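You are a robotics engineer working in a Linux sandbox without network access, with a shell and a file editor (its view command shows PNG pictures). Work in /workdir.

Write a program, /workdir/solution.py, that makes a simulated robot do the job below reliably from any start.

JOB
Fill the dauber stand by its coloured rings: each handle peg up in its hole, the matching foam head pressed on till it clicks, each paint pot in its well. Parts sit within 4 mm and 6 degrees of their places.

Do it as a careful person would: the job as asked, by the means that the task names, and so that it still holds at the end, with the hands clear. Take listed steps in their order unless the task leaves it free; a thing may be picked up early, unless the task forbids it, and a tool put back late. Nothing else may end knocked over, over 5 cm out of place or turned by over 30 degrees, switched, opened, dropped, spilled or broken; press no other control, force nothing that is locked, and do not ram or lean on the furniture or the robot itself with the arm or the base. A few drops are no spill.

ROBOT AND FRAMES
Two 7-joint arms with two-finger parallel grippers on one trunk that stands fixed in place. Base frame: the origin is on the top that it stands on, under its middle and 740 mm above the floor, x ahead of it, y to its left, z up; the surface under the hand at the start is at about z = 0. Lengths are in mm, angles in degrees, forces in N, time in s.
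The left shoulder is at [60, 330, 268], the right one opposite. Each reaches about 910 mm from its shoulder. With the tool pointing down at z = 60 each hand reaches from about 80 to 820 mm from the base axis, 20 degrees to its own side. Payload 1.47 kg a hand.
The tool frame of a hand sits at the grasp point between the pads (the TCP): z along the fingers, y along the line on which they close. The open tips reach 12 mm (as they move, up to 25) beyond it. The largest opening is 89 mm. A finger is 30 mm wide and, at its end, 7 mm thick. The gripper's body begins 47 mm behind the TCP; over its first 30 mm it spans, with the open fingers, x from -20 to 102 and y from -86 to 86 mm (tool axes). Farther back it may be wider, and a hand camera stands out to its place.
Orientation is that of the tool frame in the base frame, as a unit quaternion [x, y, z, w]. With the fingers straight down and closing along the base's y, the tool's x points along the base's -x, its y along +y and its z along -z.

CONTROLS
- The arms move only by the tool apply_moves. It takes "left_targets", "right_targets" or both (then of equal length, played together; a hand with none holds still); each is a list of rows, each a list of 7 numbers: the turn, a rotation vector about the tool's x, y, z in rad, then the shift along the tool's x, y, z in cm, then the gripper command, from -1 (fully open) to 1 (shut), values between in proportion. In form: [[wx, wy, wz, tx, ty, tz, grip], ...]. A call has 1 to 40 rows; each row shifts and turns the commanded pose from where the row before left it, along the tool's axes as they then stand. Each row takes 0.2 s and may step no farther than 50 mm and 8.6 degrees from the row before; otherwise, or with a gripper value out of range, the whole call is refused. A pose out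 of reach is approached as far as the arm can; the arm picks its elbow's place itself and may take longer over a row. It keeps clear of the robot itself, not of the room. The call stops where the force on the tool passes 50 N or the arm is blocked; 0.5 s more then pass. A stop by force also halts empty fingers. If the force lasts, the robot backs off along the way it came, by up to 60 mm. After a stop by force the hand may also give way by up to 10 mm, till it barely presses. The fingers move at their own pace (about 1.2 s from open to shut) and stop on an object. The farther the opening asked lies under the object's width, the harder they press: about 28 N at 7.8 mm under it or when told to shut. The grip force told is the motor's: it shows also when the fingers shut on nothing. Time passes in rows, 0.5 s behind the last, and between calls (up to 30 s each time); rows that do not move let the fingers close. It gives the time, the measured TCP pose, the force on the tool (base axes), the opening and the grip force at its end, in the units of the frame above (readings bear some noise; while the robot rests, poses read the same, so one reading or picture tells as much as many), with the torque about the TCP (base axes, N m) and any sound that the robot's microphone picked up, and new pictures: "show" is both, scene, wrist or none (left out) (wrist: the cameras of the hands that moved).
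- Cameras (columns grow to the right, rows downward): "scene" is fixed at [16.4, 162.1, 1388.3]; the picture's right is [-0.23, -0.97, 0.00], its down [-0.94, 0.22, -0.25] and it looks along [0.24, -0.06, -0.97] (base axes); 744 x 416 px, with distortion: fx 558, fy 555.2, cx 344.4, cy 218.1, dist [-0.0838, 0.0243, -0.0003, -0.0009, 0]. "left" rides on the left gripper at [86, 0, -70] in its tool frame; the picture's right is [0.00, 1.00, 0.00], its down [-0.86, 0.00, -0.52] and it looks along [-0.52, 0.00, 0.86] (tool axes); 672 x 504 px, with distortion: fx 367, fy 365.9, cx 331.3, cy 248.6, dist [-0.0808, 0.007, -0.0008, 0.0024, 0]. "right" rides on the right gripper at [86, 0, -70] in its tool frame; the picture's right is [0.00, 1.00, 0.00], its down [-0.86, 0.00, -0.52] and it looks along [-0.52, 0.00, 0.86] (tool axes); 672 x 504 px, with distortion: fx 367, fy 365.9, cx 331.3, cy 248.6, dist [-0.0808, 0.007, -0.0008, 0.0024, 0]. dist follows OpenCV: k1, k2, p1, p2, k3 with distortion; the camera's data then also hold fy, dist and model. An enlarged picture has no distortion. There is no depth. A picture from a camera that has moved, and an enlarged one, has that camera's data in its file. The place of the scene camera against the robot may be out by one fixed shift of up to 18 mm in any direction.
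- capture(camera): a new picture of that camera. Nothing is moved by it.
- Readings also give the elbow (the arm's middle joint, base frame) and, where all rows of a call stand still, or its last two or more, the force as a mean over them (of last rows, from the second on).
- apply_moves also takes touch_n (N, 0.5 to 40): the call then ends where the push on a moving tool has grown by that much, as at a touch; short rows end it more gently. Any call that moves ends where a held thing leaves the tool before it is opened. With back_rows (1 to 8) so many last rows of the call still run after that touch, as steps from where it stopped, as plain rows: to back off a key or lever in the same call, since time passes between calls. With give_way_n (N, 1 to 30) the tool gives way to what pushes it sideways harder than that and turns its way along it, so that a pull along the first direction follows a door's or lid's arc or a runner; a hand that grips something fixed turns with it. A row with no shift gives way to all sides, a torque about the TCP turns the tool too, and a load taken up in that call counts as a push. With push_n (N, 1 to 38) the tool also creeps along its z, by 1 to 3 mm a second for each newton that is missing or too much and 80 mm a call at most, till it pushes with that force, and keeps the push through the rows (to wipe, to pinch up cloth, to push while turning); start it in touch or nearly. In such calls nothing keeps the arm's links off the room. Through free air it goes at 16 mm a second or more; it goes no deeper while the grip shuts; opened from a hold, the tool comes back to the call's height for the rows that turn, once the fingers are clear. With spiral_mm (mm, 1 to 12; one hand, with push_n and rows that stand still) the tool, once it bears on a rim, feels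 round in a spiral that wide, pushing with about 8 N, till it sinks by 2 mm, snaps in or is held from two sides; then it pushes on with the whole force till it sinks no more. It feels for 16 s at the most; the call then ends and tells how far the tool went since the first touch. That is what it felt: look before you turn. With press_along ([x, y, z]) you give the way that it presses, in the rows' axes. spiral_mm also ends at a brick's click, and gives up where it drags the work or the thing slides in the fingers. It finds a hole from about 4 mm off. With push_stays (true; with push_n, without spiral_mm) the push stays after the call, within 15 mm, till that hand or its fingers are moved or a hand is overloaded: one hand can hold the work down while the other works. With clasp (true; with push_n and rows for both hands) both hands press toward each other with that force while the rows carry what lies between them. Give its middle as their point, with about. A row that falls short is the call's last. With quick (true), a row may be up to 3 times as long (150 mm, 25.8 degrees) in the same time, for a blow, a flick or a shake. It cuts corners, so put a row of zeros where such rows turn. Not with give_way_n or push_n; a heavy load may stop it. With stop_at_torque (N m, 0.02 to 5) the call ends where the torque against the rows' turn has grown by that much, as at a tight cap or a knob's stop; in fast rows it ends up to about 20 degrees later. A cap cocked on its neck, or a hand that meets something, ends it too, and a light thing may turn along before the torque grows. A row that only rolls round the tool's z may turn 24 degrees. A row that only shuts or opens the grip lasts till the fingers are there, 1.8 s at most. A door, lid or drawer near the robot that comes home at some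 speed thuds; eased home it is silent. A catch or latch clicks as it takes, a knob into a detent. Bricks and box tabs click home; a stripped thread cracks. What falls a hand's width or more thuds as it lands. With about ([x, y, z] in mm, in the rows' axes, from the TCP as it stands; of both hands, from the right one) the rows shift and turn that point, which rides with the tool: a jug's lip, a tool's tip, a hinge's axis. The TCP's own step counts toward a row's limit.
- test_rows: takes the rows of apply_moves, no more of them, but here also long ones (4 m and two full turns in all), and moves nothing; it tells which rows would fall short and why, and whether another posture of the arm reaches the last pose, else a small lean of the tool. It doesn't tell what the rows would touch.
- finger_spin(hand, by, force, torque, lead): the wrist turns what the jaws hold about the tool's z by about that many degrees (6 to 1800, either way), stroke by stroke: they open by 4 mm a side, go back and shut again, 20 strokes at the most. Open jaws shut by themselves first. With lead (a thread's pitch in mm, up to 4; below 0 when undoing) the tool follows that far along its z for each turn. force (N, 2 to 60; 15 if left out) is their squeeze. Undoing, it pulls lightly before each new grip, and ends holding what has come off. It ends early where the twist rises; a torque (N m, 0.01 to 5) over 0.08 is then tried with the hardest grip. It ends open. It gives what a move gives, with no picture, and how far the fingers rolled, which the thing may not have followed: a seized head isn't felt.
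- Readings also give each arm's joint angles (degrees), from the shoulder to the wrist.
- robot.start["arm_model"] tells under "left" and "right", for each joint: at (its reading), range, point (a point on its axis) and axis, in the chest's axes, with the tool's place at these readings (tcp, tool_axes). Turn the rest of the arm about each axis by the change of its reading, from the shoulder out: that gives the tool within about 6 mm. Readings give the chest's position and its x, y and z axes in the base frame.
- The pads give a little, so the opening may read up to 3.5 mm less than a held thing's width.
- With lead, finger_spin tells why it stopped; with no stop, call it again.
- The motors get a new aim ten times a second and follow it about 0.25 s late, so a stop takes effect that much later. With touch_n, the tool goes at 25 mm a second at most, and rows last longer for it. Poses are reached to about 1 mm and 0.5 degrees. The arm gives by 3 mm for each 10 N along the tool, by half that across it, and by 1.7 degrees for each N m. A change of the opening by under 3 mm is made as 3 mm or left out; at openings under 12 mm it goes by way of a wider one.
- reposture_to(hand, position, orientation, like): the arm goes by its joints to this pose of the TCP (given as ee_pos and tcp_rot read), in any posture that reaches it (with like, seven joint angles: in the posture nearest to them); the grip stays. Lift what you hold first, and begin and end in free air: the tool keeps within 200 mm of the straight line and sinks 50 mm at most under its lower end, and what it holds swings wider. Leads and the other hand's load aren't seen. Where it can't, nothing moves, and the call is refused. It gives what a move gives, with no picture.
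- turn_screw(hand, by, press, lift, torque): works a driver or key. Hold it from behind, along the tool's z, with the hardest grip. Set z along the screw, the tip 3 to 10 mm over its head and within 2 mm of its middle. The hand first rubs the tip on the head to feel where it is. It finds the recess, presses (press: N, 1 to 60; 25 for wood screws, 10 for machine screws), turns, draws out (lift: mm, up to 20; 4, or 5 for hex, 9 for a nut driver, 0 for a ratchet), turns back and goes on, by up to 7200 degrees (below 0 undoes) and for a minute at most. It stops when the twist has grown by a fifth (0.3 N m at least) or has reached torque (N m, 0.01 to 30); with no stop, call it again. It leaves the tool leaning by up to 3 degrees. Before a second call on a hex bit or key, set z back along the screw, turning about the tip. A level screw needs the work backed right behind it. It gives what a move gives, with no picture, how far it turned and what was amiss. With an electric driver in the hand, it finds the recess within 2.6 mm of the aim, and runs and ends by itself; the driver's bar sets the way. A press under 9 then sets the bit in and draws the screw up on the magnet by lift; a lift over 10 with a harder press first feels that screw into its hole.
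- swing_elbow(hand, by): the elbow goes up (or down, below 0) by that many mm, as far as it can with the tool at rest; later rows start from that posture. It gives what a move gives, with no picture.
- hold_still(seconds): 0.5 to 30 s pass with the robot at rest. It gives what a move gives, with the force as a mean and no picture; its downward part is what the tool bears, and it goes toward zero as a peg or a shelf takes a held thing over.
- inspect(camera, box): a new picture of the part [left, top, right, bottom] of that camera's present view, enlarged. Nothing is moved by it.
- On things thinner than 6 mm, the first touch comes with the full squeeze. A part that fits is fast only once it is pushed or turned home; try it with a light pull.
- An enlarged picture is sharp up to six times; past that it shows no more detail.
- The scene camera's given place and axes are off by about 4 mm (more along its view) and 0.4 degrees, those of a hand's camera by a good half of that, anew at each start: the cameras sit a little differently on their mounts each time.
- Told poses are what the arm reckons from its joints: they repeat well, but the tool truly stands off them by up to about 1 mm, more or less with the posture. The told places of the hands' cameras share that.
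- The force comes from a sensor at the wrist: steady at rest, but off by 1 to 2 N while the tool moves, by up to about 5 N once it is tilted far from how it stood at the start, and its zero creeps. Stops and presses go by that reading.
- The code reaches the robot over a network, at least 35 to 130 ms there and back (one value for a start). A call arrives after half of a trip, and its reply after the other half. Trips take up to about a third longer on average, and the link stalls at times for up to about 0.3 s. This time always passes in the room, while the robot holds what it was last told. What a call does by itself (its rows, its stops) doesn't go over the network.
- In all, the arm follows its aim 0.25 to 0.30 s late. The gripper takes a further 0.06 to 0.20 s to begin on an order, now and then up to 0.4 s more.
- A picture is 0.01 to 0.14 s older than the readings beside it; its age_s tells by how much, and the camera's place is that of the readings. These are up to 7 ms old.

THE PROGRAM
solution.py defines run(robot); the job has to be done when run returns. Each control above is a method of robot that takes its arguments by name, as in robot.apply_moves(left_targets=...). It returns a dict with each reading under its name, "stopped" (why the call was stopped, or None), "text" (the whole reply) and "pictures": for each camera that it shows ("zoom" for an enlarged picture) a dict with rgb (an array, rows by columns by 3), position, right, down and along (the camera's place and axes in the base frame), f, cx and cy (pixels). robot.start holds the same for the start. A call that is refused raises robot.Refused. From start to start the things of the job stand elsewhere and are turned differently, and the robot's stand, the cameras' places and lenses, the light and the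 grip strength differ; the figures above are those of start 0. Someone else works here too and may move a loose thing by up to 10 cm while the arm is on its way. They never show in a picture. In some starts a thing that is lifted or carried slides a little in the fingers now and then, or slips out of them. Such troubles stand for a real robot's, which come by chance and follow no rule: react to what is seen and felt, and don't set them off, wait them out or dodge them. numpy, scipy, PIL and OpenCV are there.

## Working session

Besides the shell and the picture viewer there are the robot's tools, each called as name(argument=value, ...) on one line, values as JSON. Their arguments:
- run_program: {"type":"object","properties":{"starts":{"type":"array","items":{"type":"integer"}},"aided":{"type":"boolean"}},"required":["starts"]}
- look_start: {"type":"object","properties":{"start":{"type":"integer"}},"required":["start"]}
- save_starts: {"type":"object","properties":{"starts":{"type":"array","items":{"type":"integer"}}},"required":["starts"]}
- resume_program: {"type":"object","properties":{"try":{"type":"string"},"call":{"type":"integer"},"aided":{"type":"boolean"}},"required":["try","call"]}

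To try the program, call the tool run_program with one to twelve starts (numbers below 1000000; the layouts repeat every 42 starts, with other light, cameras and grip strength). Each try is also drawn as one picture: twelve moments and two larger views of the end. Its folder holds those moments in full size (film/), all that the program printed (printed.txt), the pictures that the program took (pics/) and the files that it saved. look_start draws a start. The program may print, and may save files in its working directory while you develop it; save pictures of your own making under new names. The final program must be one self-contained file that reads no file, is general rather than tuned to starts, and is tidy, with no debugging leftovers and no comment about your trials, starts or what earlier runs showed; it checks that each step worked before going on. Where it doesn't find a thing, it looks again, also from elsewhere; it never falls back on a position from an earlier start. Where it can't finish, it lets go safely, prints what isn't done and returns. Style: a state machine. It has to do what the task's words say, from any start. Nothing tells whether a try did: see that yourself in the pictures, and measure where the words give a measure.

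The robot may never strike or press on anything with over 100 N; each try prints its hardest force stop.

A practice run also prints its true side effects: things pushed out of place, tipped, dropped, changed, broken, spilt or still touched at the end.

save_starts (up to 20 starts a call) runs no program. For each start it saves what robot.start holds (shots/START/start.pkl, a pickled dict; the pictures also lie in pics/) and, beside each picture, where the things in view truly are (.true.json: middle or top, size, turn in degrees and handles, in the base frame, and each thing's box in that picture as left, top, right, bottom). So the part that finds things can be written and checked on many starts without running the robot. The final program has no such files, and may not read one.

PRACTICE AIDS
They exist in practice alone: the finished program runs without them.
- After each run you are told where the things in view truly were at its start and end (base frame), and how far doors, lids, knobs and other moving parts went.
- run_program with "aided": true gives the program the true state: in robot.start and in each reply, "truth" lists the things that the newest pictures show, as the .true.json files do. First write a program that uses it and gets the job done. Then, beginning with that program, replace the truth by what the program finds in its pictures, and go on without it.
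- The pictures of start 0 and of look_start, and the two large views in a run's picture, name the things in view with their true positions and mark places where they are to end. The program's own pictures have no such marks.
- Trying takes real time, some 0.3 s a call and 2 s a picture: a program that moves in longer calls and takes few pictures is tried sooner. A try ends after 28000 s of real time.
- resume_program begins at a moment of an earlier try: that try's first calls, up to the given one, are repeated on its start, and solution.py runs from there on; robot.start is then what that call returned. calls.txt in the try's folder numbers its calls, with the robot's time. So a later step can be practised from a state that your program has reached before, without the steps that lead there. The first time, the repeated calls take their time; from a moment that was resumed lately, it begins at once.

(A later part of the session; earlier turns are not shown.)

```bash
        gaps = np.minimum(points[..., 2], 80.0)
        low = points[..., 2] < 230.0
        near = points[low]
        on_stand, on_board = self.stand.to_local(near), self.board.to_local(near)
        found = [gap_to_box(on_board, [*-BOARD_HALF, -50.0], [*BOARD_HALF, BOARD_TOP]),
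                 gap_to_box(on_stand, [*-STAND_HALF, -50.0], [*STAND_HALF, WELL_TOP]),
                 gap_to_box(on_stand, [STAND_STEP, -STAND_HALF[1], -50.0], [*STAND_HALF, HOLE_TOP])]
        pillars = [(*xy, SOCKET_RADIUS, -50.0, SOCKET_TOP) for xy in self.sockets]
        for part in self.parts.values():
            if part.pose is not None and part not in skip:
                pillars += part.pillars()
        if pillars:
            found.append(gap_to_pillars(near, pillars))
        gaps[low] = np.minimum(gaps[low], np.min(found, axis=0))
        return gaps

    def gap_to_walls(self, points):
        far, left = self.wall_limits()
        sill = gap_to_box(points, [-900.0, left - self.SILL_DEPTH, self.SILL_Z[0]],
                          [self.SILL_END, left + 100.0, self.SILL_Z[1]])
        return np.minimum(np.minimum(far - points[..., 0], left - points[..., 1]), sill)

    def gap_to_trunk(self, points):
        """Distance to the mast between the arms."""
        return np.min([gap_to_pillars(points, [(0.0, 0.0, 50.0, -50.0, 60.0)]),
                       gap_to_box(points, [-100.0, -28.0, 50.0], [70.0, 28.0, 125.0]),
                       gap_to_rod(points, [-7.0, 0.0, 135.0], [-165.0, 0.0, 740.0]) - 20.0], axis=0)

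    def gap_to_pedestal(self, points, hand):
        x, y = self.shoulders[hand][:2]
        return gap_to_pillars(points, [(x, y, 64.0, -50.0, 15.0), (x, y, 48.0, -50.0, 170.0),
                                       (x, y, 85.0, 170.0, 320.0)])

    def hand_clearance(self, poses, balls, skip=()):
        """For each tool pose, the least room around the hand."""
        points = poses.p[:, None] + balls[:, :3] @ poses.R.transpose(0, 2, 1)
        gaps = self.gap_to_things(points, skip) - balls[:, 3]
        stout = balls[:, 3] > 0
        gaps[:, stout] -= 3.0
        fixed = [self.gap_to_trunk(points) - 4.0, self.gap_to_walls(points)]
        fixed += [self.gap_to_pedestal(points, hand) - 4.0 for hand in HANDS]
        return np.minimum(gaps, np.min(fixed, axis=0) - balls[:, 3]).min(axis=1)

E
cat > src/p4_rig.py <<'E'

# ---------------------------------------------------------------------------------------- motion

class Blocked(Exception):
    """A move could not be planned, or it did not end where it should."""


@dataclass
class Way:
    """A pose to work at, the pose in free air from which it is approached, and a posture for that."""
    choice: int
    goal: Pose
    hover: Pose
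    posture: np.ndarray
    cost: float


class Rig:
    ROW_MM, ROW_DEGREES = 46.0, 8.3
    TRANSIT_GAP = 15.0              # room kept around a hand on its way
    WORK_GAP = 1.5                  # room needed where it takes or puts a part

    def __init__(self, robot):
        self.robot = robot
        self.reading = robot.start
        chest = np.array(robot.start["chest position"])
        self.arms = {hand: Arm(robot.start["arm_model"][hand], chest) for hand in HANDS}
        self.room = Room({hand: arm.shoulder for hand, arm in self.arms.items()})
        self.aim = {hand: self.measured(hand) for hand in HANDS}
        self.opening = dict.fromkeys(HANDS, FULL_OPENING)
        self.load = dict.fromkeys(HANDS)        # balls around the held part, in the tool frame
        self.heard = []

    # -- readings

    def measured(self, hand):
        return Pose(np.array(self.reading[hand + "_ee_pos"]),
                    Rotation.from_quat(self.reading[hand + "_tcp_rot"]).as_matrix())

    def joints(self, hand):
        return np.radians(self.reading[hand + "_joint angles"])

    def width(self, hand):
        return self.reading[hand + "_width"]

    def call(self, control, **arguments):
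        try:
            self.reading = getattr(self.robot, control)(**arguments)
        except self.robot.Refused as refusal:
            raise Blocked(f"{control} was refused: {refusal}") from refusal
        self.heard += [line for line in self.reading["text"].splitlines() if line.startswith("heard")]
        return self.reading

    # -- plain moves

    def rows(self, hand, path):
        grip = 1.0 - 2.0 * self.opening[hand] / FULL_OPENING
        rows, last = [], self.aim[hand]
        for p, R in zip(*path):
            rows.append([*rotvec_of(last.R.T @ R).tolist(), *(last.R.T @ (p - last.p) / 10.0).tolist(), grip])
            last = Pose(p, R)
        return rows

    def path(self, start, legs, step=ROW_MM):
        """The poses, row by row, along some legs (pose, laps)."""
        pieces = []
        for goal, laps in legs:
            pieces.append(between(start, goal, steps_between(start, goal, step, self.ROW_DEGREES, laps), laps))
            start = goal
        return Pose(*(np.concatenate(column) for column in zip(*pieces)))

    def drive(self, hand, path, **options):
        """Run along a path; False if the arm was stopped or fell short."""
        rows = self.rows(hand, path)
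        for first in range(0, len(rows), 40):
            reply = self.call("apply_moves", **{hand + "_targets": rows[first:first + 40]}, **options)
            if reply["stopped"] or "out of reach" in reply["text"]:
                self.aim[hand] = self.measured(hand)
                return False
        self.aim[hand] = Pose(path.p[-1], path.R[-1])
        return True

    def line(self, hand, goal, step=ROW_MM, **options):
        return self.drive(hand, self.path(self.aim[hand], [(goal, 0)], step), **options)

    def shift(self, hand, by, step=ROW_MM, **options):
        aim = self.aim[hand]
        return self.line(hand, Pose(aim.p + by, aim.R), step, **options)

    def grip(self, hand, opening):
        self.opening[hand] = opening
        self.shift(hand, np.zeros(3))
        return self.width(hand)

    def in_reach(self, hand, path):
        """The robot's own word on whether it can run a path without meeting itself."""
        rows = self.rows(hand, path)
        return "every row is in reach" in self.robot.test_rows(**{hand + "_targets": rows[:40]})["text"]

    # -- clearance

    def hand_shape(self, hand, opening=None):
        """The hand with what it holds."""
        if self.load[hand] is not None:
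            return np.vstack([hand_balls(self.width(hand)), self.load[hand]])
        return hand_balls(self.opening[hand] if opening is None else opening)

    def other_arm(self, hand):
        other = HANDS[hand == "left"]
        centres, radii, tool = self.arms[other].balls(self.joints(other)[None])
        balls = hand_balls(self.width(other))
        balls = np.vstack([balls[balls[:, 3] > 0], [0.0, 0.0, 0.0, 55.0]])
        return np.vstack([centres[0], tool.p + balls[:, :3] @ tool.R[0].T]), np.append(radii, balls[:, 3])

    def arm_clearance(self, hand, postures):
        """For each posture, the least room around the arm's links, and between its hand and the other arm."""
        room, other = self.room, HANDS[hand == "left"]
        centres, radii, tool = self.arms[hand].balls(postures)
        gaps = np.min([room.gap_to_things(centres) - 10.0, room.gap_to_trunk(centres), room.gap_to_walls(centres),
                       room.gap_to_pedestal(centres, other)], axis=0)
        gaps[:, -4:] = np.minimum(gaps[:, -4:], room.gap_to_pedestal(centres[:, -4:], hand) + 5.0)
        gaps[:, :2] = np.maximum(gaps[:, :2], room.gap_to_walls(centres[:, :2]) + 10.0)
        hand_part = np.array([[0, 0, -20, 50], [0, 40, -80, 55], [0, -40, -80, 55], [85, 0, -85, 35], [0, 0, -150, 60.0]])
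        centres = np.concatenate([centres, tool.p[:, None] + hand_part[:, :3] @ tool.R.transpose(0, 2, 1)], axis=1)
        theirs, their_radii = self.other_arm(hand)
        apart = (np.linalg.norm(centres[:, :, None] - theirs, axis=-1) - their_radii).min(axis=2)
        return np.minimum((gaps - radii).min(axis=1), (apart - np.append(radii, hand_part[:, 3])).min(axis=1) - 10.0)

    def is_clear(self, hand, postures):
        """Whether a run of postures keeps its distance; a tight start may be left, but not made tighter."""
        postures = np.vstack([self.joints(hand), postures])
        postures = np.insert(postures, np.arange(1, len(postures)), (postures[1:] + postures[:-1]) / 2, axis=0)
        around_hand = self.room.hand_clearance(self.arms[hand].forward(postures)[2], self.hand_shape(hand))
        for gaps, wanted in ((around_hand, self.TRANSIT_GAP), (self.arm_clearance(hand, postures), 0.0)):
            if gaps.min() < min(wanted, gaps[0] - 1.5, gaps[-1] - 1.5):
                return False
        return True

    # -- planning

    def ways(self, hand, goals, hovers, penalties, opening=None, skip=(), keep=6):
        """The best ways to work at one of some poses, cheapest first."""
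        arm, balls = self.arms[hand], hand_balls(self.width(hand) if opening is None else opening)
        gaps = np.min([self.room.hand_clearance(Pose(goals.p + share * (hovers.p - goals.p), goals.R), balls, skip)
                       for share in (0.0, 0.2, 0.45)], axis=0)
        aloft = self.room.hand_clearance(hovers, self.hand_shape(hand, opening))
        costs = np.asarray(penalties, float) + 2.0 * np.maximum(0.0, 8.0 - gaps)
        usable = np.flatnonzero((gaps >= self.WORK_GAP) & (aloft >= 5.0))
        usable = usable[np.argsort(costs[usable], kind="stable")]
        ways = []
        for first in range(0, len(usable), 48):
            batch = usable[first:first + 48]
            if len(ways) >= keep and costs[batch[0]] > ways[keep - 1].cost:
                break
            index, postures = arm.postures_for(Pose(goals.p[batch], goals.R[batch]))
            if not len(index):
                continue
            index, raised = batch[index], postures
            for share in (0.34, 0.67, 1.0):
                step = Pose(goals.p[index] + share * (hovers.p[index] - goals.p[index]), goals.R[index])
                raised, error = arm.approach(raised, step, 2)
            room = np.minimum(self.arm_clearance(hand, postures), self.arm_clearance(hand, raised))
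            total = (costs[index] + arm.awkwardness(postures) + 0.25 * np.maximum(0.0, 40.0 - room)
                     + 0.04 * np.degrees(np.abs(raised - self.joints(hand)).max(axis=1)))
            total[(room < 0.0) | (error > 0.03) | (arm.slack(raised) < 4.0)] = np.inf
            for choice in np.unique(index[np.isfinite(total)]):
                best = np.argmin(np.where(index == choice, total, np.inf))
                ways.append(Way(choice, Pose(goals.p[choice], goals.R[choice]),
                                Pose(hovers.p[choice], hovers.R[choice]), raised[best], total[best]))
            ways.sort(key=lambda way: way.cost)
        return ways[:keep]

    def routes(self, hand, goal):
        """Legs to a pose: straight, or up, across and down; the wrist turning either way round."""
        start = self.aim[hand]
        top = max(start.p[2], goal.p[2])
        swing = wrapped(yaw_of(goal.R) - yaw_of(start.R))
        for laps in (0, -1 if swing > 0 else 1):
            yield [(goal, laps)]
            for height in (top, top + 45.0, top + 100.0, top + 170.0):
                rise = Pose(np.append(start.p[:2], height), start.R)
                over = Pose(np.append(goal.p[:2], height), goal.R)
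                legs = [(rise, 0)] * bool(height > start.p[2] + 1.0) + [(over, laps)]
                yield legs + [(goal, 0)] * bool(height > goal.p[2] + 1.0)

    def travel_by_rows(self, hand, way):
        arm = self.arms[hand]
        descent = self.path(way.hover, [(way.goal, 0)], 25.0)
        planned = arm.follow(way.posture, descent)
        limit = 6.0 + (arm.awkwardness(planned[-1:])[0] if planned is not None else 0.0)
        for legs in self.routes(hand, way.hover):
            path = self.path(self.aim[hand], legs)
            if self.room.hand_clearance(path, self.hand_shape(hand)).min() < 0.0 and self.is_aloft(hand):
                continue
            postures = arm.follow(self.joints(hand), path)
            working = None if postures is None else arm.follow(postures[-1], descent)
            if (working is not None and arm.awkwardness(working[-1:])[0] <= limit
                    and self.arm_clearance(hand, working).min() >= 0.0
                    and self.is_clear(hand, postures) and self.in_reach(hand, path)):
                if not self.drive(hand, path):
                    raise Blocked(f"the {hand} arm was stopped on its way: {self.reading['stopped']}")
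                return True
        return False

    def is_aloft(self, hand):
        aim = self.aim[hand]
        return self.room.hand_clearance(Pose(aim.p[None], aim.R[None]), self.hand_shape(hand))[0] > 5.0

    def travel_by_joints(self, hand, way):
        """Change the posture high above the table, then come down."""
        arm, start = self.arms[hand], self.aim[hand]
        for height in (230.0, 290.0, 360.0):
            rise = self.path(start, [(Pose(np.append(start.p[:2], max(height, start.p[2])), start.R), 0)])
            over = Pose(np.append(way.hover.p[:2], max(height, way.hover.p[2])), way.hover.R)
            first = arm.follow(self.joints(hand), rise)
            last = arm.follow(way.posture, self.path(way.hover, [(over, 0)]))
            if first is None or last is None:
                continue
            sweep = np.linspace(first[-1], last[-1], 25)
            if not self.is_clear(hand, np.vstack([first, sweep, last[::-1], way.posture])):
                continue
            if height > start.p[2] + 1.0 and not (self.in_reach(hand, rise) and self.drive(hand, rise)):
                return False
            start = self.aim[hand]
            try:
                self.call("reposture_to", hand=hand, position=over.p.tolist(), like=np.degrees(last[-1]).tolist(),
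                          orientation=Rotation.from_matrix(over.R).as_quat().tolist())
            except Blocked:
                continue
            self.aim[hand] = self.measured(hand) if self.reading["stopped"] else over
            if over.p[2] < way.hover.p[2] + 1.0 and not self.reading["stopped"]:
                return True
            down = self.path(self.aim[hand], [(way.hover, 0)])
            return not self.reading["stopped"] and self.in_reach(hand, down) and self.drive(hand, down)
        return False

    def travel(self, hand, ways):
        """Go to the hover pose of the first way that works out, and return that way."""
        for way in ways:
            if self.travel_by_rows(hand, way) or self.travel_by_joints(hand, way):
                descent = self.path(self.aim[hand], [(way.goal, 0)])
                if np.allclose(way.goal.p, way.hover.p) or self.in_reach(hand, descent):
                    return way
        raise Blocked(f"no way for the {hand} hand")

    def go_to_any(self, hand, poses, penalties=None):
        """Go to one of some poses in free air, the earlier ones preferred."""
        goals = Pose(*(np.array(column) for column in zip(*poses)))
        penalties = np.arange(len(poses)) if penalties is None else penalties
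        return self.travel(hand, self.ways(hand, goals, goals, penalties, self.opening[hand]))

E
cat > dev/collect.py <<'E'
import pickle, time
class TPart:
    def __init__(s,t):
        s.pose=1; s.t=t
    def pillars(s):
        t=s.t; r={'handle':11,'head':21,'pot':18}[t['name'].split()[-1]]+(8 if t['tilt']>10 else 0)
        return [(t['centre'][0],t['centre'][1],r,-50,t['foot_top_z'][1])]
def run(robot):
    np.set_printoptions(precision=1,suppress=True,linewidth=200)
    rig=Rig(robot); room=rig.room; truth={}; log=[]
    def note(r):
        for t in r['truth']: truth[t['name']]=t
    def snap(h,tag):
        r=robot.capture(camera=h); note(r)
        log.append(dict(hand=h,tag=tag,pic=r['pictures'][h],width=rig.width(h),pose=tuple(rig.measured(h)),q=rig.joints(h)))
    note(robot.start)
    def tr(tag,f):
        t0=time.process_time()
        try: f(); ok=True
        except Blocked as e: print('BLOCKED',tag,e); ok=False
        print(tag,'t',rig.reading['time'],'cpu %.1f'%(time.process_time()-t0),np.degrees(rig.joints('left')).round(),np.degrees(rig.joints('right')).round(),file=F)
        return ok
    F=open('trace.txt','w')
    if tr('survey',lambda:rig.go_to_any('right',[Pose(np.array([400.,y,z]),tool_axes(180,-14)) for y in (-220,-280,-340) for z in (350,320)])): snap('right','survey')
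    if 'dauber stand' in truth: c=np.array(truth['dauber stand']['centre'][:2]); room.stand=Place(c,0); room.board=Place(c+[62,0],0)
    else: c=np.array(truth['dauber parts board']['centre'][:2]); room.board=Place(c,0); c=c-[62,0]; room.stand=Place(c,0)
    def upd():
        for n,t in truth.items():
            if n.split()[-1] in KINDS: room.parts[n]=TPart(t)
    upd()
    def park(h):
        if h=='left': ps=[Pose(np.array([x,min(c[1]+dy,560),z]),tool_axes(yaw)) for dy in (430,380) for x,z in ((330,330),(380,330)) for yaw in (180,135,90,225,270,45,0,-45)]
        else: ps=[Pose(np.array([330.,y,300]),tool_axes(yaw)) for y in (-560,-500) for yaw in (180,135,90,225,270,45,0,-45)]
        tr('park'+h,lambda:rig.go_to_any(h,ps,np.arange(len(ps))//8))
    def view(target,yaw,dist,slant):
        R=tool_axes(yaw,slant-31); look=R@np.array([-.52,0,.86]); return Pose(target-dist*look-R@np.array([86,0,-70.]),R)
    park('right')
    if tr('survey',lambda:rig.go_to_any('left',[Pose(np.array([400.,c[1]+y,z]),tool_axes(180,-14)) for y in (200,150) for z in (350,320)])): snap('left','survey')
    upd()
    def look(h,n,k):
        t=truth[n]; tg=np.array(t['centre'],float)+(0,0,25*('handle' in n)); done=[]
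        for i in range(k):
            rig.opening[h]=44 if 'handle' in n else 60
            o=[(yaw,sl) for yaw in range(0,360,30) for sl in (31,20,45,56) if all(abs(wrapped(yaw-d))>50 for d in done)]
            ps=[view(tg,yaw,185,sl) for yaw,sl in o]; w=[]
            if tr(n,lambda:w.append(rig.go_to_any(h,ps,[abs(sl-31)*.2 for yaw,sl in o]))): snap(h,n); done.append(o[w[0].choice][0])
    rng=np.random.default_rng(int(abs(robot.start['pictures']['scene']['position'][0]*10)))
    names=[n for n in truth if n.split()[-1] in KINDS]
    odd=[n for n in names if truth[n]['tilt']>5]
    want=list(dict.fromkeys(odd+['white foam head']+list(rng.permutation(names)[:3])))
    def hand_for(n):
        p=truth[n]['centre']; return 'left' if p[1]>30 or np.hypot(p[0]-60,p[1]+330)<190 else 'right'
    for h in HANDS:
        for yaw in ((180,110,40) if h=='left' else (180,250,320)):
            if tr('cal',lambda:rig.go_to_any(h,[view(np.array([*c,40.]),yaw+d,290,sl) for d in (0,15,-15) for sl in (15,25)])): snap(h,'cal')
        for n in want:
            if hand_for(n)==h: look(h,n,2 if n in odd else 1)
        rig.opening[h]=89
        if h=='left': park(h)
    pickle.dump(dict(log=log,truth=truth,start={k:v for k,v in robot.start.items()}),open('log.pkl','wb'))
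E
cat > dev/fake.py <<'E'
"""Kinematic stand-in for the robot: checks planning offline."""
import numpy as np,pickle,json,sys
class Fake:
    class Refused(Exception): pass
    def __init__(s,S,n):
        s.S=S; s.start=pickle.load(open(f'/workdir/shots/{n}/start.pkl','rb')); th={}
        for c in ['scene','left','right']:
            for t in json.load(open(f'/workdir/shots/{n}/pics/000_{c}.true.json'))['things']: th[t['name']]=t
        s.start['truth']=list(th.values()); s.r=dict(s.start); s.t=0
        s.arm={h:S['Arm'](s.start['arm_model'][h],np.array(s.start['chest position'])) for h in ('left','right')}
        s.q={h:np.radians(s.start[h+'_joint angles']) for h in s.arm}; s.nrep=0
        s.cmd={h:S['Pose'](np.array(s.start[h+'_ee_pos']),S['Rotation'].from_quat(s.start[h+'_tcp_rot']).as_matrix()) for h in s.arm}
    def rep(s,h):
        s.r=dict(s.r); s.r[h+'_ee_pos']=s.cmd[h].p.tolist(); s.r[h+'_tcp_rot']=s.S['Rotation'].from_matrix(s.cmd[h].R).as_quat().tolist()
        s.r[h+'_joint angles']=np.degrees(s.q[h]).tolist(); s.r['time']=round(s.t,1); s.r['stopped']=None; s.r['text']=''; return s.r
    def apply_moves(s,**k):
        h='left' if 'left_targets' in k else 'right'
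        for r in k[h+'_targets']:
            assert np.linalg.norm(r[:3])<.1501 and np.linalg.norm(r[3:6])<5,r
            p,R=s.cmd[h]; s.cmd[h]=s.S['Pose'](p+R@np.array(r[3:6])*10,R@s.S['turn'](r[:3])); s.t+=.2
            s.q[h]=s.arm[h].approach(s.q[h][None],s.cmd[h],3)[0][0]; s.r[h+'_width']=(1-r[6])*44.5
        s.t+=.6; return s.rep(h)
    def test_rows(s,**k): return {'text':'every row is in reach'}
    def reposture_to(s,hand,position,orientation,like):
        s.cmd[hand]=s.S['Pose'](np.array(position),s.S['Rotation'].from_quat(orientation).as_matrix()); q=np.radians(like)
        s.t+=.7+np.degrees(abs(q-s.q[hand]).max())/50; s.q[hand]=q; s.nrep+=1; return s.rep(hand)
    def capture(s,camera): return {'truth':s.start['truth'],'pictures':{camera:None}}
if __name__=='__main__':
    import os,time; S={'__name__':'__main__'}; exec(compile(open('/workdir/solution.py').read(),'solution.py','exec'),S); os.chdir('/tmp')
    for n in sys.argv[1:]:
        f=Fake(S,int(n)); t=time.process_time(); S['run'](f); print(n,'t',f.t,'repost',f.nrep,'cpu',time.process_time()-t)
E
cat src/p0_head.py src/p3_room.py src/p4_rig.py dev/collect.py > solution.py; export OMP_NUM_THREADS=1; python3 dev/fake.py 1 6 7 10 13 14 17 19 22 36 39 8; cat /tmp/trace.txt
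```

```text
BLOCKED parkright no way for the right hand
BLOCKED survey no way for the left hand
BLOCKED cal no way for the left hand
BLOCKED cal no way for the left hand
BLOCKED cal no way for the left hand
BLOCKED white foam head no way for the left hand
BLOCKED red paint pot no way for the left hand
BLOCKED red dauber handle no way for the left hand
BLOCKED parkleft no way for the left hand
BLOCKED cal no way for the right hand
BLOCKED cal no way for the right hand
BLOCKED cal no way for the right hand
BLOCKED white paint pot no way for the right hand
BLOCKED white paint pot no way for the right hand
BLOCKED purple paint pot no way for the right hand
1 t 5.400000000000001 repost 0 cpu 0.935678043
BLOCKED parkright no way for the right hand
BLOCKED survey no way for the left hand
BLOCKED cal no way for the left hand
BLOCKED cal no way for the left hand
BLOCKED cal no way for the left hand
BLOCKED red paint pot no way for the left hand
BLOCKED red paint pot no way for the left hand
BLOCKED green dauber handle no way for the left hand
BLOCKED pink dauber handle no way for the left hand
BLOCKED parkleft no way for the left hand
BLOCKED cal no way for the right hand
BLOCKED cal no way for the right hand
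BLOCKED cal no way for the right hand
BLOCKED white foam head no way for the right hand
BLOCKED white foam head no way for the right hand
BLOCKED purple paint pot no way for the right hand
6 t 5.400000000000001 repost 0 cpu 0.7346100179999999
BLOCKED parkright no way for the right hand
BLOCKED survey no way for the left hand
BLOCKED cal no way for the left hand
BLOCKED cal no way for the left hand
BLOCKED cal no way for the left hand
BLOCKED red dauber handle no way for the left hand
BLOCKED green dauber handle no way for the left hand
BLOCKED parkleft no way for the left hand
BLOCKED cal no way for the right hand
BLOCKED cal no way for the right hand
BLOCKED cal no way for the right hand
BLOCKED red foam head no way for the right hand
BLOCKED red foam head no way for the right hand
BLOCKED white foam head no way for the right hand
7 t 5.400000000000001 repost 0 cpu 0.7525485829999998
BLOCKED parkright no way for the right hand
BLOCKED survey no way for the left hand
BLOCKED cal no way for the left hand
BLOCKED cal no way for the left hand
BLOCKED cal no way for the left hand
BLOCKED red foam head no way for the left hand
BLOCKED red foam head no way for the left hand
BLOCKED white foam head no way for the left hand
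BLOCKED red paint pot no way for the left hand
BLOCKED parkleft no way for the left hand
BLOCKED cal no way for the right hand
BLOCKED cal no way for the right hand
BLOCKED cal no way for the right hand
10 t 5.400000000000001 repost 0 cpu 0.41932013999999995
BLOCKED parkright no way for the right hand
BLOCKED survey no way for the left hand
BLOCKED cal no way for the left hand
BLOCKED cal no way for the left hand
BLOCKED cal no way for the left hand
BLOCKED purple dauber handle no way for the left hand
BLOCKED parkleft no way for the left hand
BLOCKED cal no way for the right hand
BLOCKED cal no way for the right hand
BLOCKED cal no way for the right hand
BLOCKED white paint pot no way for the right hand
BLOCKED white paint pot no way for the right hand
BLOCKED white foam head no way for the right hand
BLOCKED green paint pot no way for the right hand
13 t 5.400000000000001 repost 0 cpu 0.5751950110000004
BLOCKED parkright no way for the right hand
BLOCKED survey no way for the left hand
BLOCKED cal no way for the left hand
BLOCKED cal no way for the left hand
BLOCKED cal no way for the left hand
BLOCKED red paint pot no way for the left hand
BLOCKED green dauber handle no way for the left hand
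BLOCKED parkleft no way for the left hand
BLOCKED cal no way for the right hand
BLOCKED cal no way for the right hand
BLOCKED cal no way for the right hand
BLOCKED white foam head no way for the right hand
BLOCKED red foam head no way for the right hand
14 t 5.400000000000001 repost 0 cpu 0.7054780279999999
BLOCKED parkright no way for the right hand
BLOCKED survey no way for the left hand
BLOCKED cal no way for the left hand
BLOCKED cal no way for the left hand
BLOCKED cal no way for the left hand
BLOCKED red dauber handle no way for the left hand
BLOCKED green dauber handle no way for the left hand
BLOCKED parkleft no way for the left hand
BLOCKED cal no way for the right hand
BLOCKED cal no way for the right hand
BLOCKED cal no way for the right hand
BLOCKED white foam head no way for the right hand
BLOCKED white foam head no way for the right hand
BLOCKED white paint pot no way for the right hand
17 t 5.400000000000001 repost 0 cpu 0.8501011179999995
BLOCKED parkright no way for the right hand
BLOCKED survey no way for the left hand
BLOCKED cal no way for the left hand
BLOCKED cal no way for the left hand
BLOCKED cal no way for the left hand
BLOCKED red foam head no way for the left hand
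BLOCKED red foam head no way for the left hand
BLOCKED white foam head no way for the left hand
BLOCKED pink dauber handle no way for the left hand
BLOCKED purple dauber handle no way for the left hand
BLOCKED parkleft no way for the left hand
BLOCKED cal no way for the right hand
BLOCKED cal no way for the right hand
BLOCKED cal no way for the right hand
BLOCKED white paint pot no way for the right hand
BLOCKED white paint pot no way for the right hand
19 t 5.400000000000001 repost 0 cpu 0.9482568329999994
BLOCKED parkright no way for the right hand
BLOCKED survey no way for the left hand
BLOCKED cal no way for the left hand
BLOCKED cal no way for the left hand
BLOCKED cal no way for the left hand
BLOCKED red foam head no way for the left hand
BLOCKED red foam head no way for the left hand
BLOCKED parkleft no way for the left hand
BLOCKED cal no way for the right hand
BLOCKED cal no way for the right hand
BLOCKED cal no way for the right hand
BLOCKED white paint pot no way for the right hand
BLOCKED white paint pot no way for the right hand
BLOCKED white foam head no way for the right hand
BLOCKED purple paint pot no way for the right hand
BLOCKED pink foam head no way for the right hand
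22 t 5.400000000000001 repost 0 cpu 0.9265156690000005
BLOCKED parkright no way for the right hand
BLOCKED survey no way for the left hand
BLOCKED cal no way for the left hand
BLOCKED cal no way for the left hand
BLOCKED cal no way for the left hand
BLOCKED red foam head no way for the left hand
BLOCKED red dauber handle no way for the left hand
BLOCKED parkleft no way for the left hand
BLOCKED cal no way for the right hand
BLOCKED cal no way for the right hand
BLOCKED cal no way for the right hand
BLOCKED white foam head no way for the right hand
BLOCKED white foam head no way for the right hand
BLOCKED green paint pot no way for the right hand
36 t 5.400000000000001 repost 0 cpu 0.7918739490000002
BLOCKED parkright no way for the right hand
BLOCKED survey no way for the left hand
BLOCKED cal no way for the left hand
BLOCKED cal no way for the left hand
BLOCKED cal no way for the left hand
BLOCKED white foam head no way for the left hand
BLOCKED white foam head no way for the left hand
BLOCKED purple dauber handle no way for the left hand
BLOCKED red foam head no way for the left hand
BLOCKED red dauber handle no way for the left hand
BLOCKED parkleft no way for the left hand
BLOCKED cal no way for the right hand
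BLOCKED cal no way for the right hand
BLOCKED cal no way for the right hand
39 t 5.400000000000001 repost 0 cpu 0.6538152839999984
BLOCKED parkright no way for the right hand
BLOCKED survey no way for the left hand
BLOCKED cal no way for the left hand
BLOCKED cal no way for the left hand
BLOCKED cal no way for the left hand
BLOCKED white foam head no way for the left hand
BLOCKED green dauber handle no way for the left hand
BLOCKED parkleft no way for the left hand
BLOCKED cal no way for the right hand
BLOCKED cal no way for the right hand
BLOCKED cal no way for the right hand
BLOCKED white paint pot no way for the right hand
BLOCKED red foam head no way for the right hand
8 t 5.400000000000001 repost 0 cpu 0.6496092450000006
survey t 5.4 cpu 0.1 [  80.  -53.  -41.  124.  -33.  100. -134.] [  6. -35.  11. 132.   2.  69.  15.]
parkright t 5.4 cpu 0.0 [  80.  -53.  -41.  124.  -33.  100. -134.] [  6. -35.  11. 132.   2.  69.  15.]
survey t 5.4 cpu 0.0 [  80.  -53.  -41.  124.  -33.  100. -134.] [  6. -35.  11. 132.   2.  69.  15.]
cal t 5.4 cpu 0.0 [  80.  -53.  -41.  124.  -33.  100. -134.] [  6. -35.  11. 132.   2.  69.  15.]
cal t 5.4 cpu 0.0 [  80.  -53.  -41.  124.  -33.  100. -134.] [  6. -35.  11. 132.   2.  69.  15.]
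cal t 5.4 cpu 0.0 [  80.  -53.  -41.  124.  -33.  100. -134.] [  6. -35.  11. 132.   2.  69.  15.]
white foam head t 5.4 cpu 0.1 [  80.  -53.  -41.  124.  -33.  100. -134.] [  6. -35.  11. 132.   2.  69.  15.]
green dauber handle t 5.4 cpu 0.1 [  80.  -53.  -41.  124.  -33.  100. -134.] [  6. -35.  11. 132.   2.  69.  15.]
parkleft t 5.4 cpu 0.1 [  80.  -53.  -41.  124.  -33.  100. -134.] [  6. -35.  11. 132.   2.  69.  15.]
cal t 5.4 cpu 0.0 [  80.  -53.  -41.  124.  -33.  100. -134.] [  6. -35.  11. 132.   2.  69.  15.]
cal t 5.4 cpu 0.0 [  80.  -53.  -41.  124.  -33.  100. -134.] [  6. -35.  11. 132.   2.  69.  15.]
cal t 5.4 cpu 0.0 [  80.  -53.  -41.  124.  -33.  100. -134.] [  6. -35.  11. 132.   2.  69.  15.]
white paint pot t 5.4 cpu 0.1 [  80.  -53.  -41.  124.  -33.  100. -134.] [  6. -35.  11. 132.   2.  69.  15.]
red foam head t 5.4 cpu 0.1 [  80.  -53.  -41.  124.  -33.  100. -134.] [  6. -35.  11. 132.   2.  69.  15.]
```

```bash
cd /workdir && ls . src dev runs && cat src/p0_head.py && cat src/p3_room.py
```

```text
.:
dev
pics
runs
shots
solution.py
src
start0
survey.py

dev:
collect.py
e1.py
e2.py
e3.py
e4.py
fake.py
kin.py
mont.py
ortho.py
t1.py
t1b.py
t2.py
t3.py
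xlib.py

runs:
002_start1
005_start0
006_start5
007_start0
008_start0
008_start42
008_start84

src:
p0_head.py
p3_room.py
p4_rig.py
"""Fill the dauber stand: handles into their holes, foam heads onto the pegs, pots into their wells.

The job is a state machine (class Job).  It rests on three layers:
  Eyes   finds the stand and the parts by fitting their outlines to the hand cameras' pictures,
  Room   tells how far a hand or an arm stays from everything around it,
  Rig    plans and drives the two arms.
Lengths are in mm, angles in degrees unless a name says otherwise, forces in N; all in the base frame.
"""
import math
from collections import namedtuple
from dataclasses import dataclass, field

import cv2
import numpy as np
from scipy.optimize import least_squares
from scipy.spatial.transform import Rotation

HANDS = ("left", "right")
COLOURS = ("white", "pink", "purple", "red", "green")
KINDS = ("handle", "head", "pot")

# The board and the stand.  The stand's x runs from its wells to its holes, its y along the rows.
BOARD_TOP, BOARD_HALF = 9.0, np.array([175.0, 410.0])
STAND_HALF, STAND_STEP = np.array([52.0, 160.0]), 2.0
SLOT_Y = np.array([-128.0, -64.0, 0.0, 64.0, 128.0])
HOLE_X, HOLE_TOP, HOLE_FLOOR, HOLE_RING = 28.0, 49.0, 17.0, (8.0, 17.0)
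WELL_X, WELL_TOP, WELL_FLOOR, WELL_RING = -26.0, 29.0, 15.0, (19.0, 23.75)
SOCKET_RADIUS, SOCKET_TOP = 15.0, 33.0
COLLAR_TOP, PEG_LENGTH = 86.0, 10.0

FULL_OPENING = 89.0
UP = np.array([0.0, 0.0, 1.0])
POINTING_DOWN = np.diag([-1.0, 1.0, -1.0])

Pose = namedtuple("Pose", "p R")


# ---------------------------------------------------------------------------------------- geometry

def unit(v):
    v = np.asarray(v, float)
    return v / np.maximum(np.linalg.norm(v, axis=-1, keepdims=True), 1e-12)


def turn(rotvec):
    return Rotation.from_rotvec(rotvec).as_matrix()


def rotvec_of(matrix):
    return Rotation.from_matrix(matrix).as_rotvec()


def about_z(degrees):
    return turn(np.multiply.outer(np.radians(degrees), UP))


def wrapped(degrees):
    return (degrees + 180.0) % 360.0 - 180.0


def angle_between(a, b):
    return math.degrees(math.acos(np.clip(np.dot(unit(a), unit(b)), -1.0, 1.0)))


def frame_around(axis):
    """A rotation whose z column is the axis."""
    x = unit(np.cross([0.0, 1.0, 0.0] if abs(axis[1]) < 0.8 else [1.0, 0.0, 0.0], axis))
    return np.column_stack([x, np.cross(axis, x), axis])


def tool_axes(yaw, lean=0.0):
    """Fingers down, closing level.  At yaw 0 the camera is on the robot's side; a lean above 0 lowers it."""
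    return about_z(yaw) @ turn([0.0, -math.radians(lean), 0.0]) @ POINTING_DOWN


def yaw_of(R):
    return math.degrees(math.atan2(-R[0, 1], R[1, 1]))


def between(a, b, steps, laps=0):
    """Poses along the straight way from a to b (without a); laps adds whole turns about the vertical."""
    swing = wrapped(yaw_of(b.R) - yaw_of(a.R)) + 360.0 * laps
    rest = rotvec_of(a.R.T @ about_z(-swing) @ b.R)
    share = np.arange(1, steps + 1) / steps
    return Pose(a.p + np.outer(share, b.p - a.p), about_z(share * swing) @ a.R @ turn(np.outer(share, rest)))


def steps_between(a, b, step_mm, step_degrees, laps=0):
    swing = wrapped(yaw_of(b.R) - yaw_of(a.R)) + 360.0 * laps
    rest = math.degrees(np.linalg.norm(rotvec_of(a.R.T @ about_z(-swing) @ b.R)))
    return max(1, math.ceil(np.linalg.norm(b.p - a.p) / step_mm), math.ceil((abs(swing) + rest) / step_degrees))


@dataclass
class Place:
    """Where a flat-standing thing is: its middle on the table and its turn."""
    xy: np.ndarray
    yaw: float

    def to_base(self, local):
        return np.asarray(local, float) @ about_z(self.yaw).T + np.append(self.xy, 0.0)

    def to_local(self, points):
        return (np.asarray(points, float) - np.append(self.xy, 0.0)) @ about_z(self.yaw)


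# ---------------------------------------------------------------------------------------- arms and room

class Arm:
    """Kinematics of one arm.  Joint vectors come in batches, (n, 7), in radians."""

    def __init__(self, model, chest):
        self.at = np.radians(model["at"])
        self.limits = np.radians(model["range"])
        self.points = np.array(model["point"]) + chest
        self.axes = unit(model["axis"])
        self.tcp = np.array(model["tcp"]) + chest
        self.tool = Rotation.from_matrix(np.transpose(model["tool_axes"])).as_matrix()
        self.skews = np.cross(np.eye(3), self.axes[:, None, :])
        self.shoulder = self.points[0]
        self.sense = np.sign(self.axes[0, 2])

    def forward(self, q):
        """Points on the joints' axes, the axes, and the tool's pose."""
        angles = (q - self.at)[:, :, None, None]
        turns = np.eye(3) + np.sin(angles) * self.skews + (1 - np.cos(angles)) * (self.skews @ self.skews)
        R, t = np.broadcast_to(np.eye(3), (len(q), 3, 3)), np.zeros((len(q), 3))
        points, axes = np.empty((len(q), 7, 3)), np.empty((len(q), 7, 3))
        for i in range(7):
            points[:, i], axes[:, i] = R @ self.points[i] + t, R @ self.axes[i]
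            R = R @ turns[:, i]
            t = points[:, i] - R @ self.points[i]
        return points, axes, Pose(R @ self.tcp + t, R @ self.tool)

    def linearise(self, q, goal):
        points, axes, tool = self.forward(q)
        jacobian = np.concatenate([np.cross(axes, tool.p[:, None] - points) / 300.0, axes], axis=2)
        error = np.concatenate([(goal.p - tool.p) / 300.0, rotvec_of(goal.R @ tool.R.transpose(0, 2, 1))], axis=1)
        return jacobian.transpose(0, 2, 1), error

    def approach(self, q, goal, rounds):
        """Least joint motion toward the goal, as the arm itself does it; also the error left."""
        for _ in range(rounds):
            jacobian, error = self.linearise(q, goal)
            back = jacobian.transpose(0, 2, 1)
            step = (back @ np.linalg.solve(jacobian @ back + 1e-5 * np.eye(6), error[:, :, None]))[:, :, 0]
            q = q + step / np.maximum(1.0, np.abs(step).max(axis=1, keepdims=True) / 0.5)
        return q, np.linalg.norm(error, axis=1)

    def follow(self, q, path):
        """The postures along a path of poses, or None where the arm could not follow it smoothly."""
        postures = [q]
        for p, R in zip(*path):
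            q, error = self.approach(q[None], Pose(p, R), 2)
            q = q[0]
            if error[0] > 0.03 or self.slack(q) < 2.0 or np.abs(q - postures[-1]).max() > 0.6:
                return None
            postures.append(q)
        return np.array(postures[1:])

    def postures_for(self, goals):
        """Postures with the elbow in different places for each goal: (index of the goal, posture)."""
        swivels = np.radians([-80, -55, -30, 0, 30, 55, 80])
        index = np.repeat(np.arange(len(goals.p)), len(swivels))
        goal = Pose(goals.p[index], goals.R[index])
        swivel = np.tile(swivels, len(goals.p))
        wrist = goal.p - 247.0 * goal.R[:, :, 2] - self.shoulder
        reach = np.hypot(wrist[:, 0], wrist[:, 1])
        q = np.tile(np.radians([0.0, 0.0, 0.0, 0.0, 0.0, 60.0, 0.0]), (len(index), 1))
        q[:, 0], q[:, 2] = self.sense * np.arctan2(wrist[:, 1], wrist[:, 0]) + swivel, -swivel
        q[:, 1] = np.radians(np.interp(reach, [150, 400, 700], [-55, -10, 50]))
        q[:, 3] = np.radians(np.interp(reach, [150, 400, 700], [165, 135, 50]))
        _, axes, tool = self.forward(q)
        side, wanted = tool.R[:, :, 1], goal.R[:, :, 1]
        q[:, 6] = np.arctan2((np.cross(side, wanted) * axes[:, 6]).sum(axis=1), (side * wanted).sum(axis=1))
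        q, error = self.approach(q, goal, 10)
        q[:, ::2] = np.radians(wrapped(np.degrees(q[:, ::2])))
        good = (error < 1e-3) & (self.slack(q) > 4.0)
        return index[good], q[good]

    def slack(self, q):
        """Degrees to the nearest joint limit."""
        return np.degrees(np.minimum(q - self.limits[:, 0], self.limits[:, 1] - q).min(axis=-1))

    def awkwardness(self, q):
        """Grows near joint limits and singular postures, and as the elbow drops to a side."""
        points, _, tool = self.forward(q)
        ease = np.linalg.svd(self.linearise(q, tool)[0], compute_uv=False)[:, -1]
        return (np.maximum(0.0, 14.0 - self.slack(q)) + 150.0 * np.maximum(0.0, 0.2 - ease)
                + 0.05 * np.maximum(0.0, 520.0 - points[:, 3, 2]))

    def balls(self, q):
        """Balls that wrap the links from the upper arm to the wrist: centres (n, k, 3), radii (k,)."""
        points, axes, tool = self.forward(q)
        shoulder, upper, elbow, wrist, flange = (points[:, i] for i in (0, 2, 3, 4, 6))
        crook = wrist + axes[:, 4] * ((elbow - wrist) * axes[:, 4]).sum(axis=1, keepdims=True)
        knuckle = flange - 97.0 * tool.R[:, :, 2]
        centres = [shoulder + share * (upper - shoulder) for share in (0.35, 0.7)] + [elbow]
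        centres += [crook + share * (wrist - crook) for share in (0.1, 0.35, 0.6, 0.8, 1.0)]
        centres += [knuckle, (knuckle + flange) / 2]
        return np.stack(centres, axis=1), np.array([70.0, 70, 85, 65, 60, 62, 70, 68, 55, 50]), tool


def fingertip(opening):
    """How far the fingertips reach beyond the TCP; they swing on 55 mm links."""
    return math.sqrt(55.0 ** 2 - (opening / 2 - 9.0) ** 2) - 30.0


def hand_balls(opening):
    """The hand as balls (x, y, z, radius) in the tool frame; the thin fingers are a cloud of points."""
    tip, half = fingertip(opening), opening / 2
    balls = [(92, 0, -80, 22), (60, 0, -103, 13), (-47, 0, -89, 19), (-47, 0, -108, 19),
             (0, 0, -130, 42), (0, 0, -165, 45)]
    for side in (-1, 1):
        for back, thickness in ((0, 7), (12, 11), (25, 14), (38, 20)):
            balls += [(x, side * (half + y), tip - back, 0) for x in (-15, 0, 15) for y in (0, thickness)]
        balls += [(0, side * (half + 21), tip - 60, 15), (0, side * max(half + 28, 45), tip - 82, 15),
                  (0, side * 22, -72, 26), (0, side * 25, -100, 32)]
    return np.array(balls, float)


def gap_to_box(points, low, high):
    outside = np.maximum(np.asarray(low) - points, points - np.asarray(high))
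    return np.linalg.norm(np.maximum(outside, 0.0), axis=-1) + np.minimum(outside.max(axis=-1), 0.0)


def gap_to_pillars(points, pillars):
    """Distance to the nearest of some upright cylinders (x, y, radius, bottom, top)."""
    x, y, radius, bottom, top = np.transpose(pillars)
    out = np.hypot(points[..., 0, None] - x, points[..., 1, None] - y) - radius
    over = np.maximum(points[..., 2, None] - top, bottom - points[..., 2, None])
    gaps = np.hypot(np.maximum(out, 0.0), np.maximum(over, 0.0)) + np.minimum(np.maximum(out, over), 0.0)
    return gaps.min(axis=-1)


def gap_to_rod(points, a, b):
    a, b = np.asarray(a, float), np.asarray(b, float)
    share = np.clip((points - a) @ (b - a) / ((b - a) @ (b - a)), 0.0, 1.0)
    return np.linalg.norm(points - a - share[..., None] * (b - a), axis=-1)


class Room:
    """Everything that the hands and arms have to keep clear of."""
    WALL_BEYOND_BOARD = 150.0       # the room's walls run this close past the board's left and far edges
    SILL_DEPTH, SILL_Z, SILL_END = 50.0, (240.0, 295.0), 130.0

    def __init__(self, shoulders):
        self.shoulders = shoulders
        self.stand = self.board = None
        self.parts = {}
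        self.sockets = []

    def floor_at(self, point):
        return BOARD_TOP if self.on_board_by(point) > 0 else 0.0

    def on_board_by(self, point):
        """How far inside the board's outline a point lies; below 0 outside."""
        return float((BOARD_HALF - np.abs(self.board.to_local(point)[:2])).min())

    def wall_limits(self):
        if self.board is None:
            return 720.0, 400.0
        return self.board.xy + BOARD_HALF + self.WALL_BEYOND_BOARD

    def gap_to_things(self, points, skip=()):
        """Distance to the table and what is on it.  Before the survey, all below 160 mm counts as taken."""
        if self.stand is None or self.board is None:
            return points[..., 2] - 160.0
        gaps = np.minimum(points[..., 2], 80.0)
        low = points[..., 2] < 230.0
        near = points[low]
        on_stand, on_board = self.stand.to_local(near), self.board.to_local(near)
        found = [gap_to_box(on_board, [*-BOARD_HALF, -50.0], [*BOARD_HALF, BOARD_TOP]),
                 gap_to_box(on_stand, [*-STAND_HALF, -50.0], [*STAND_HALF, WELL_TOP]),
                 gap_to_box(on_stand, [STAND_STEP, -STAND_HALF[1], -50.0], [*STAND_HALF, HOLE_TOP])]
        pillars = [(*xy, SOCKET_RADIUS, -50.0, SOCKET_TOP) for xy in self.sockets]
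        for part in self.parts.values():
            if part.pose is not None and part not in skip:
                pillars += part.pillars()
        if pillars:
            found.append(gap_to_pillars(near, pillars))
        gaps[low] = np.minimum(gaps[low], np.min(found, axis=0))
        return gaps

    def gap_to_walls(self, points):
        far, left = self.wall_limits()
        sill = gap_to_box(points, [-900.0, left - self.SILL_DEPTH, self.SILL_Z[0]],
                          [self.SILL_END, left + 100.0, self.SILL_Z[1]])
        return np.minimum(np.minimum(far - points[..., 0], left - points[..., 1]), sill)

    def gap_to_trunk(self, points):
        """Distance to the mast between the arms."""
        return np.min([gap_to_pillars(points, [(0.0, 0.0, 50.0, -50.0, 60.0)]),
                       gap_to_box(points, [-100.0, -28.0, 50.0], [70.0, 28.0, 125.0]),
                       gap_to_rod(points, [-7.0, 0.0, 135.0], [-165.0, 0.0, 740.0]) - 20.0], axis=0)

    def gap_to_pedestal(self, points, hand):
        x, y = self.shoulders[hand][:2]
        return gap_to_pillars(points, [(x, y, 64.0, -50.0, 15.0), (x, y, 48.0, -50.0, 170.0),
                                       (x, y, 85.0, 170.0, 320.0)])

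    def hand_clearance(self, poses, balls, skip=()):
        """For each tool pose, the least room around the hand."""
        points = poses.p[:, None] + balls[:, :3] @ poses.R.transpose(0, 2, 1)
        gaps = self.gap_to_things(points, skip) - balls[:, 3]
        stout = balls[:, 3] > 0
        gaps[:, stout] -= 3.0
        fixed = [self.gap_to_trunk(points) - 4.0, self.gap_to_walls(points)]
        fixed += [self.gap_to_pedestal(points, hand) - 4.0 for hand in HANDS]
        return np.minimum(gaps, np.min(fixed, axis=0) - balls[:, 3]).min(axis=1)
```

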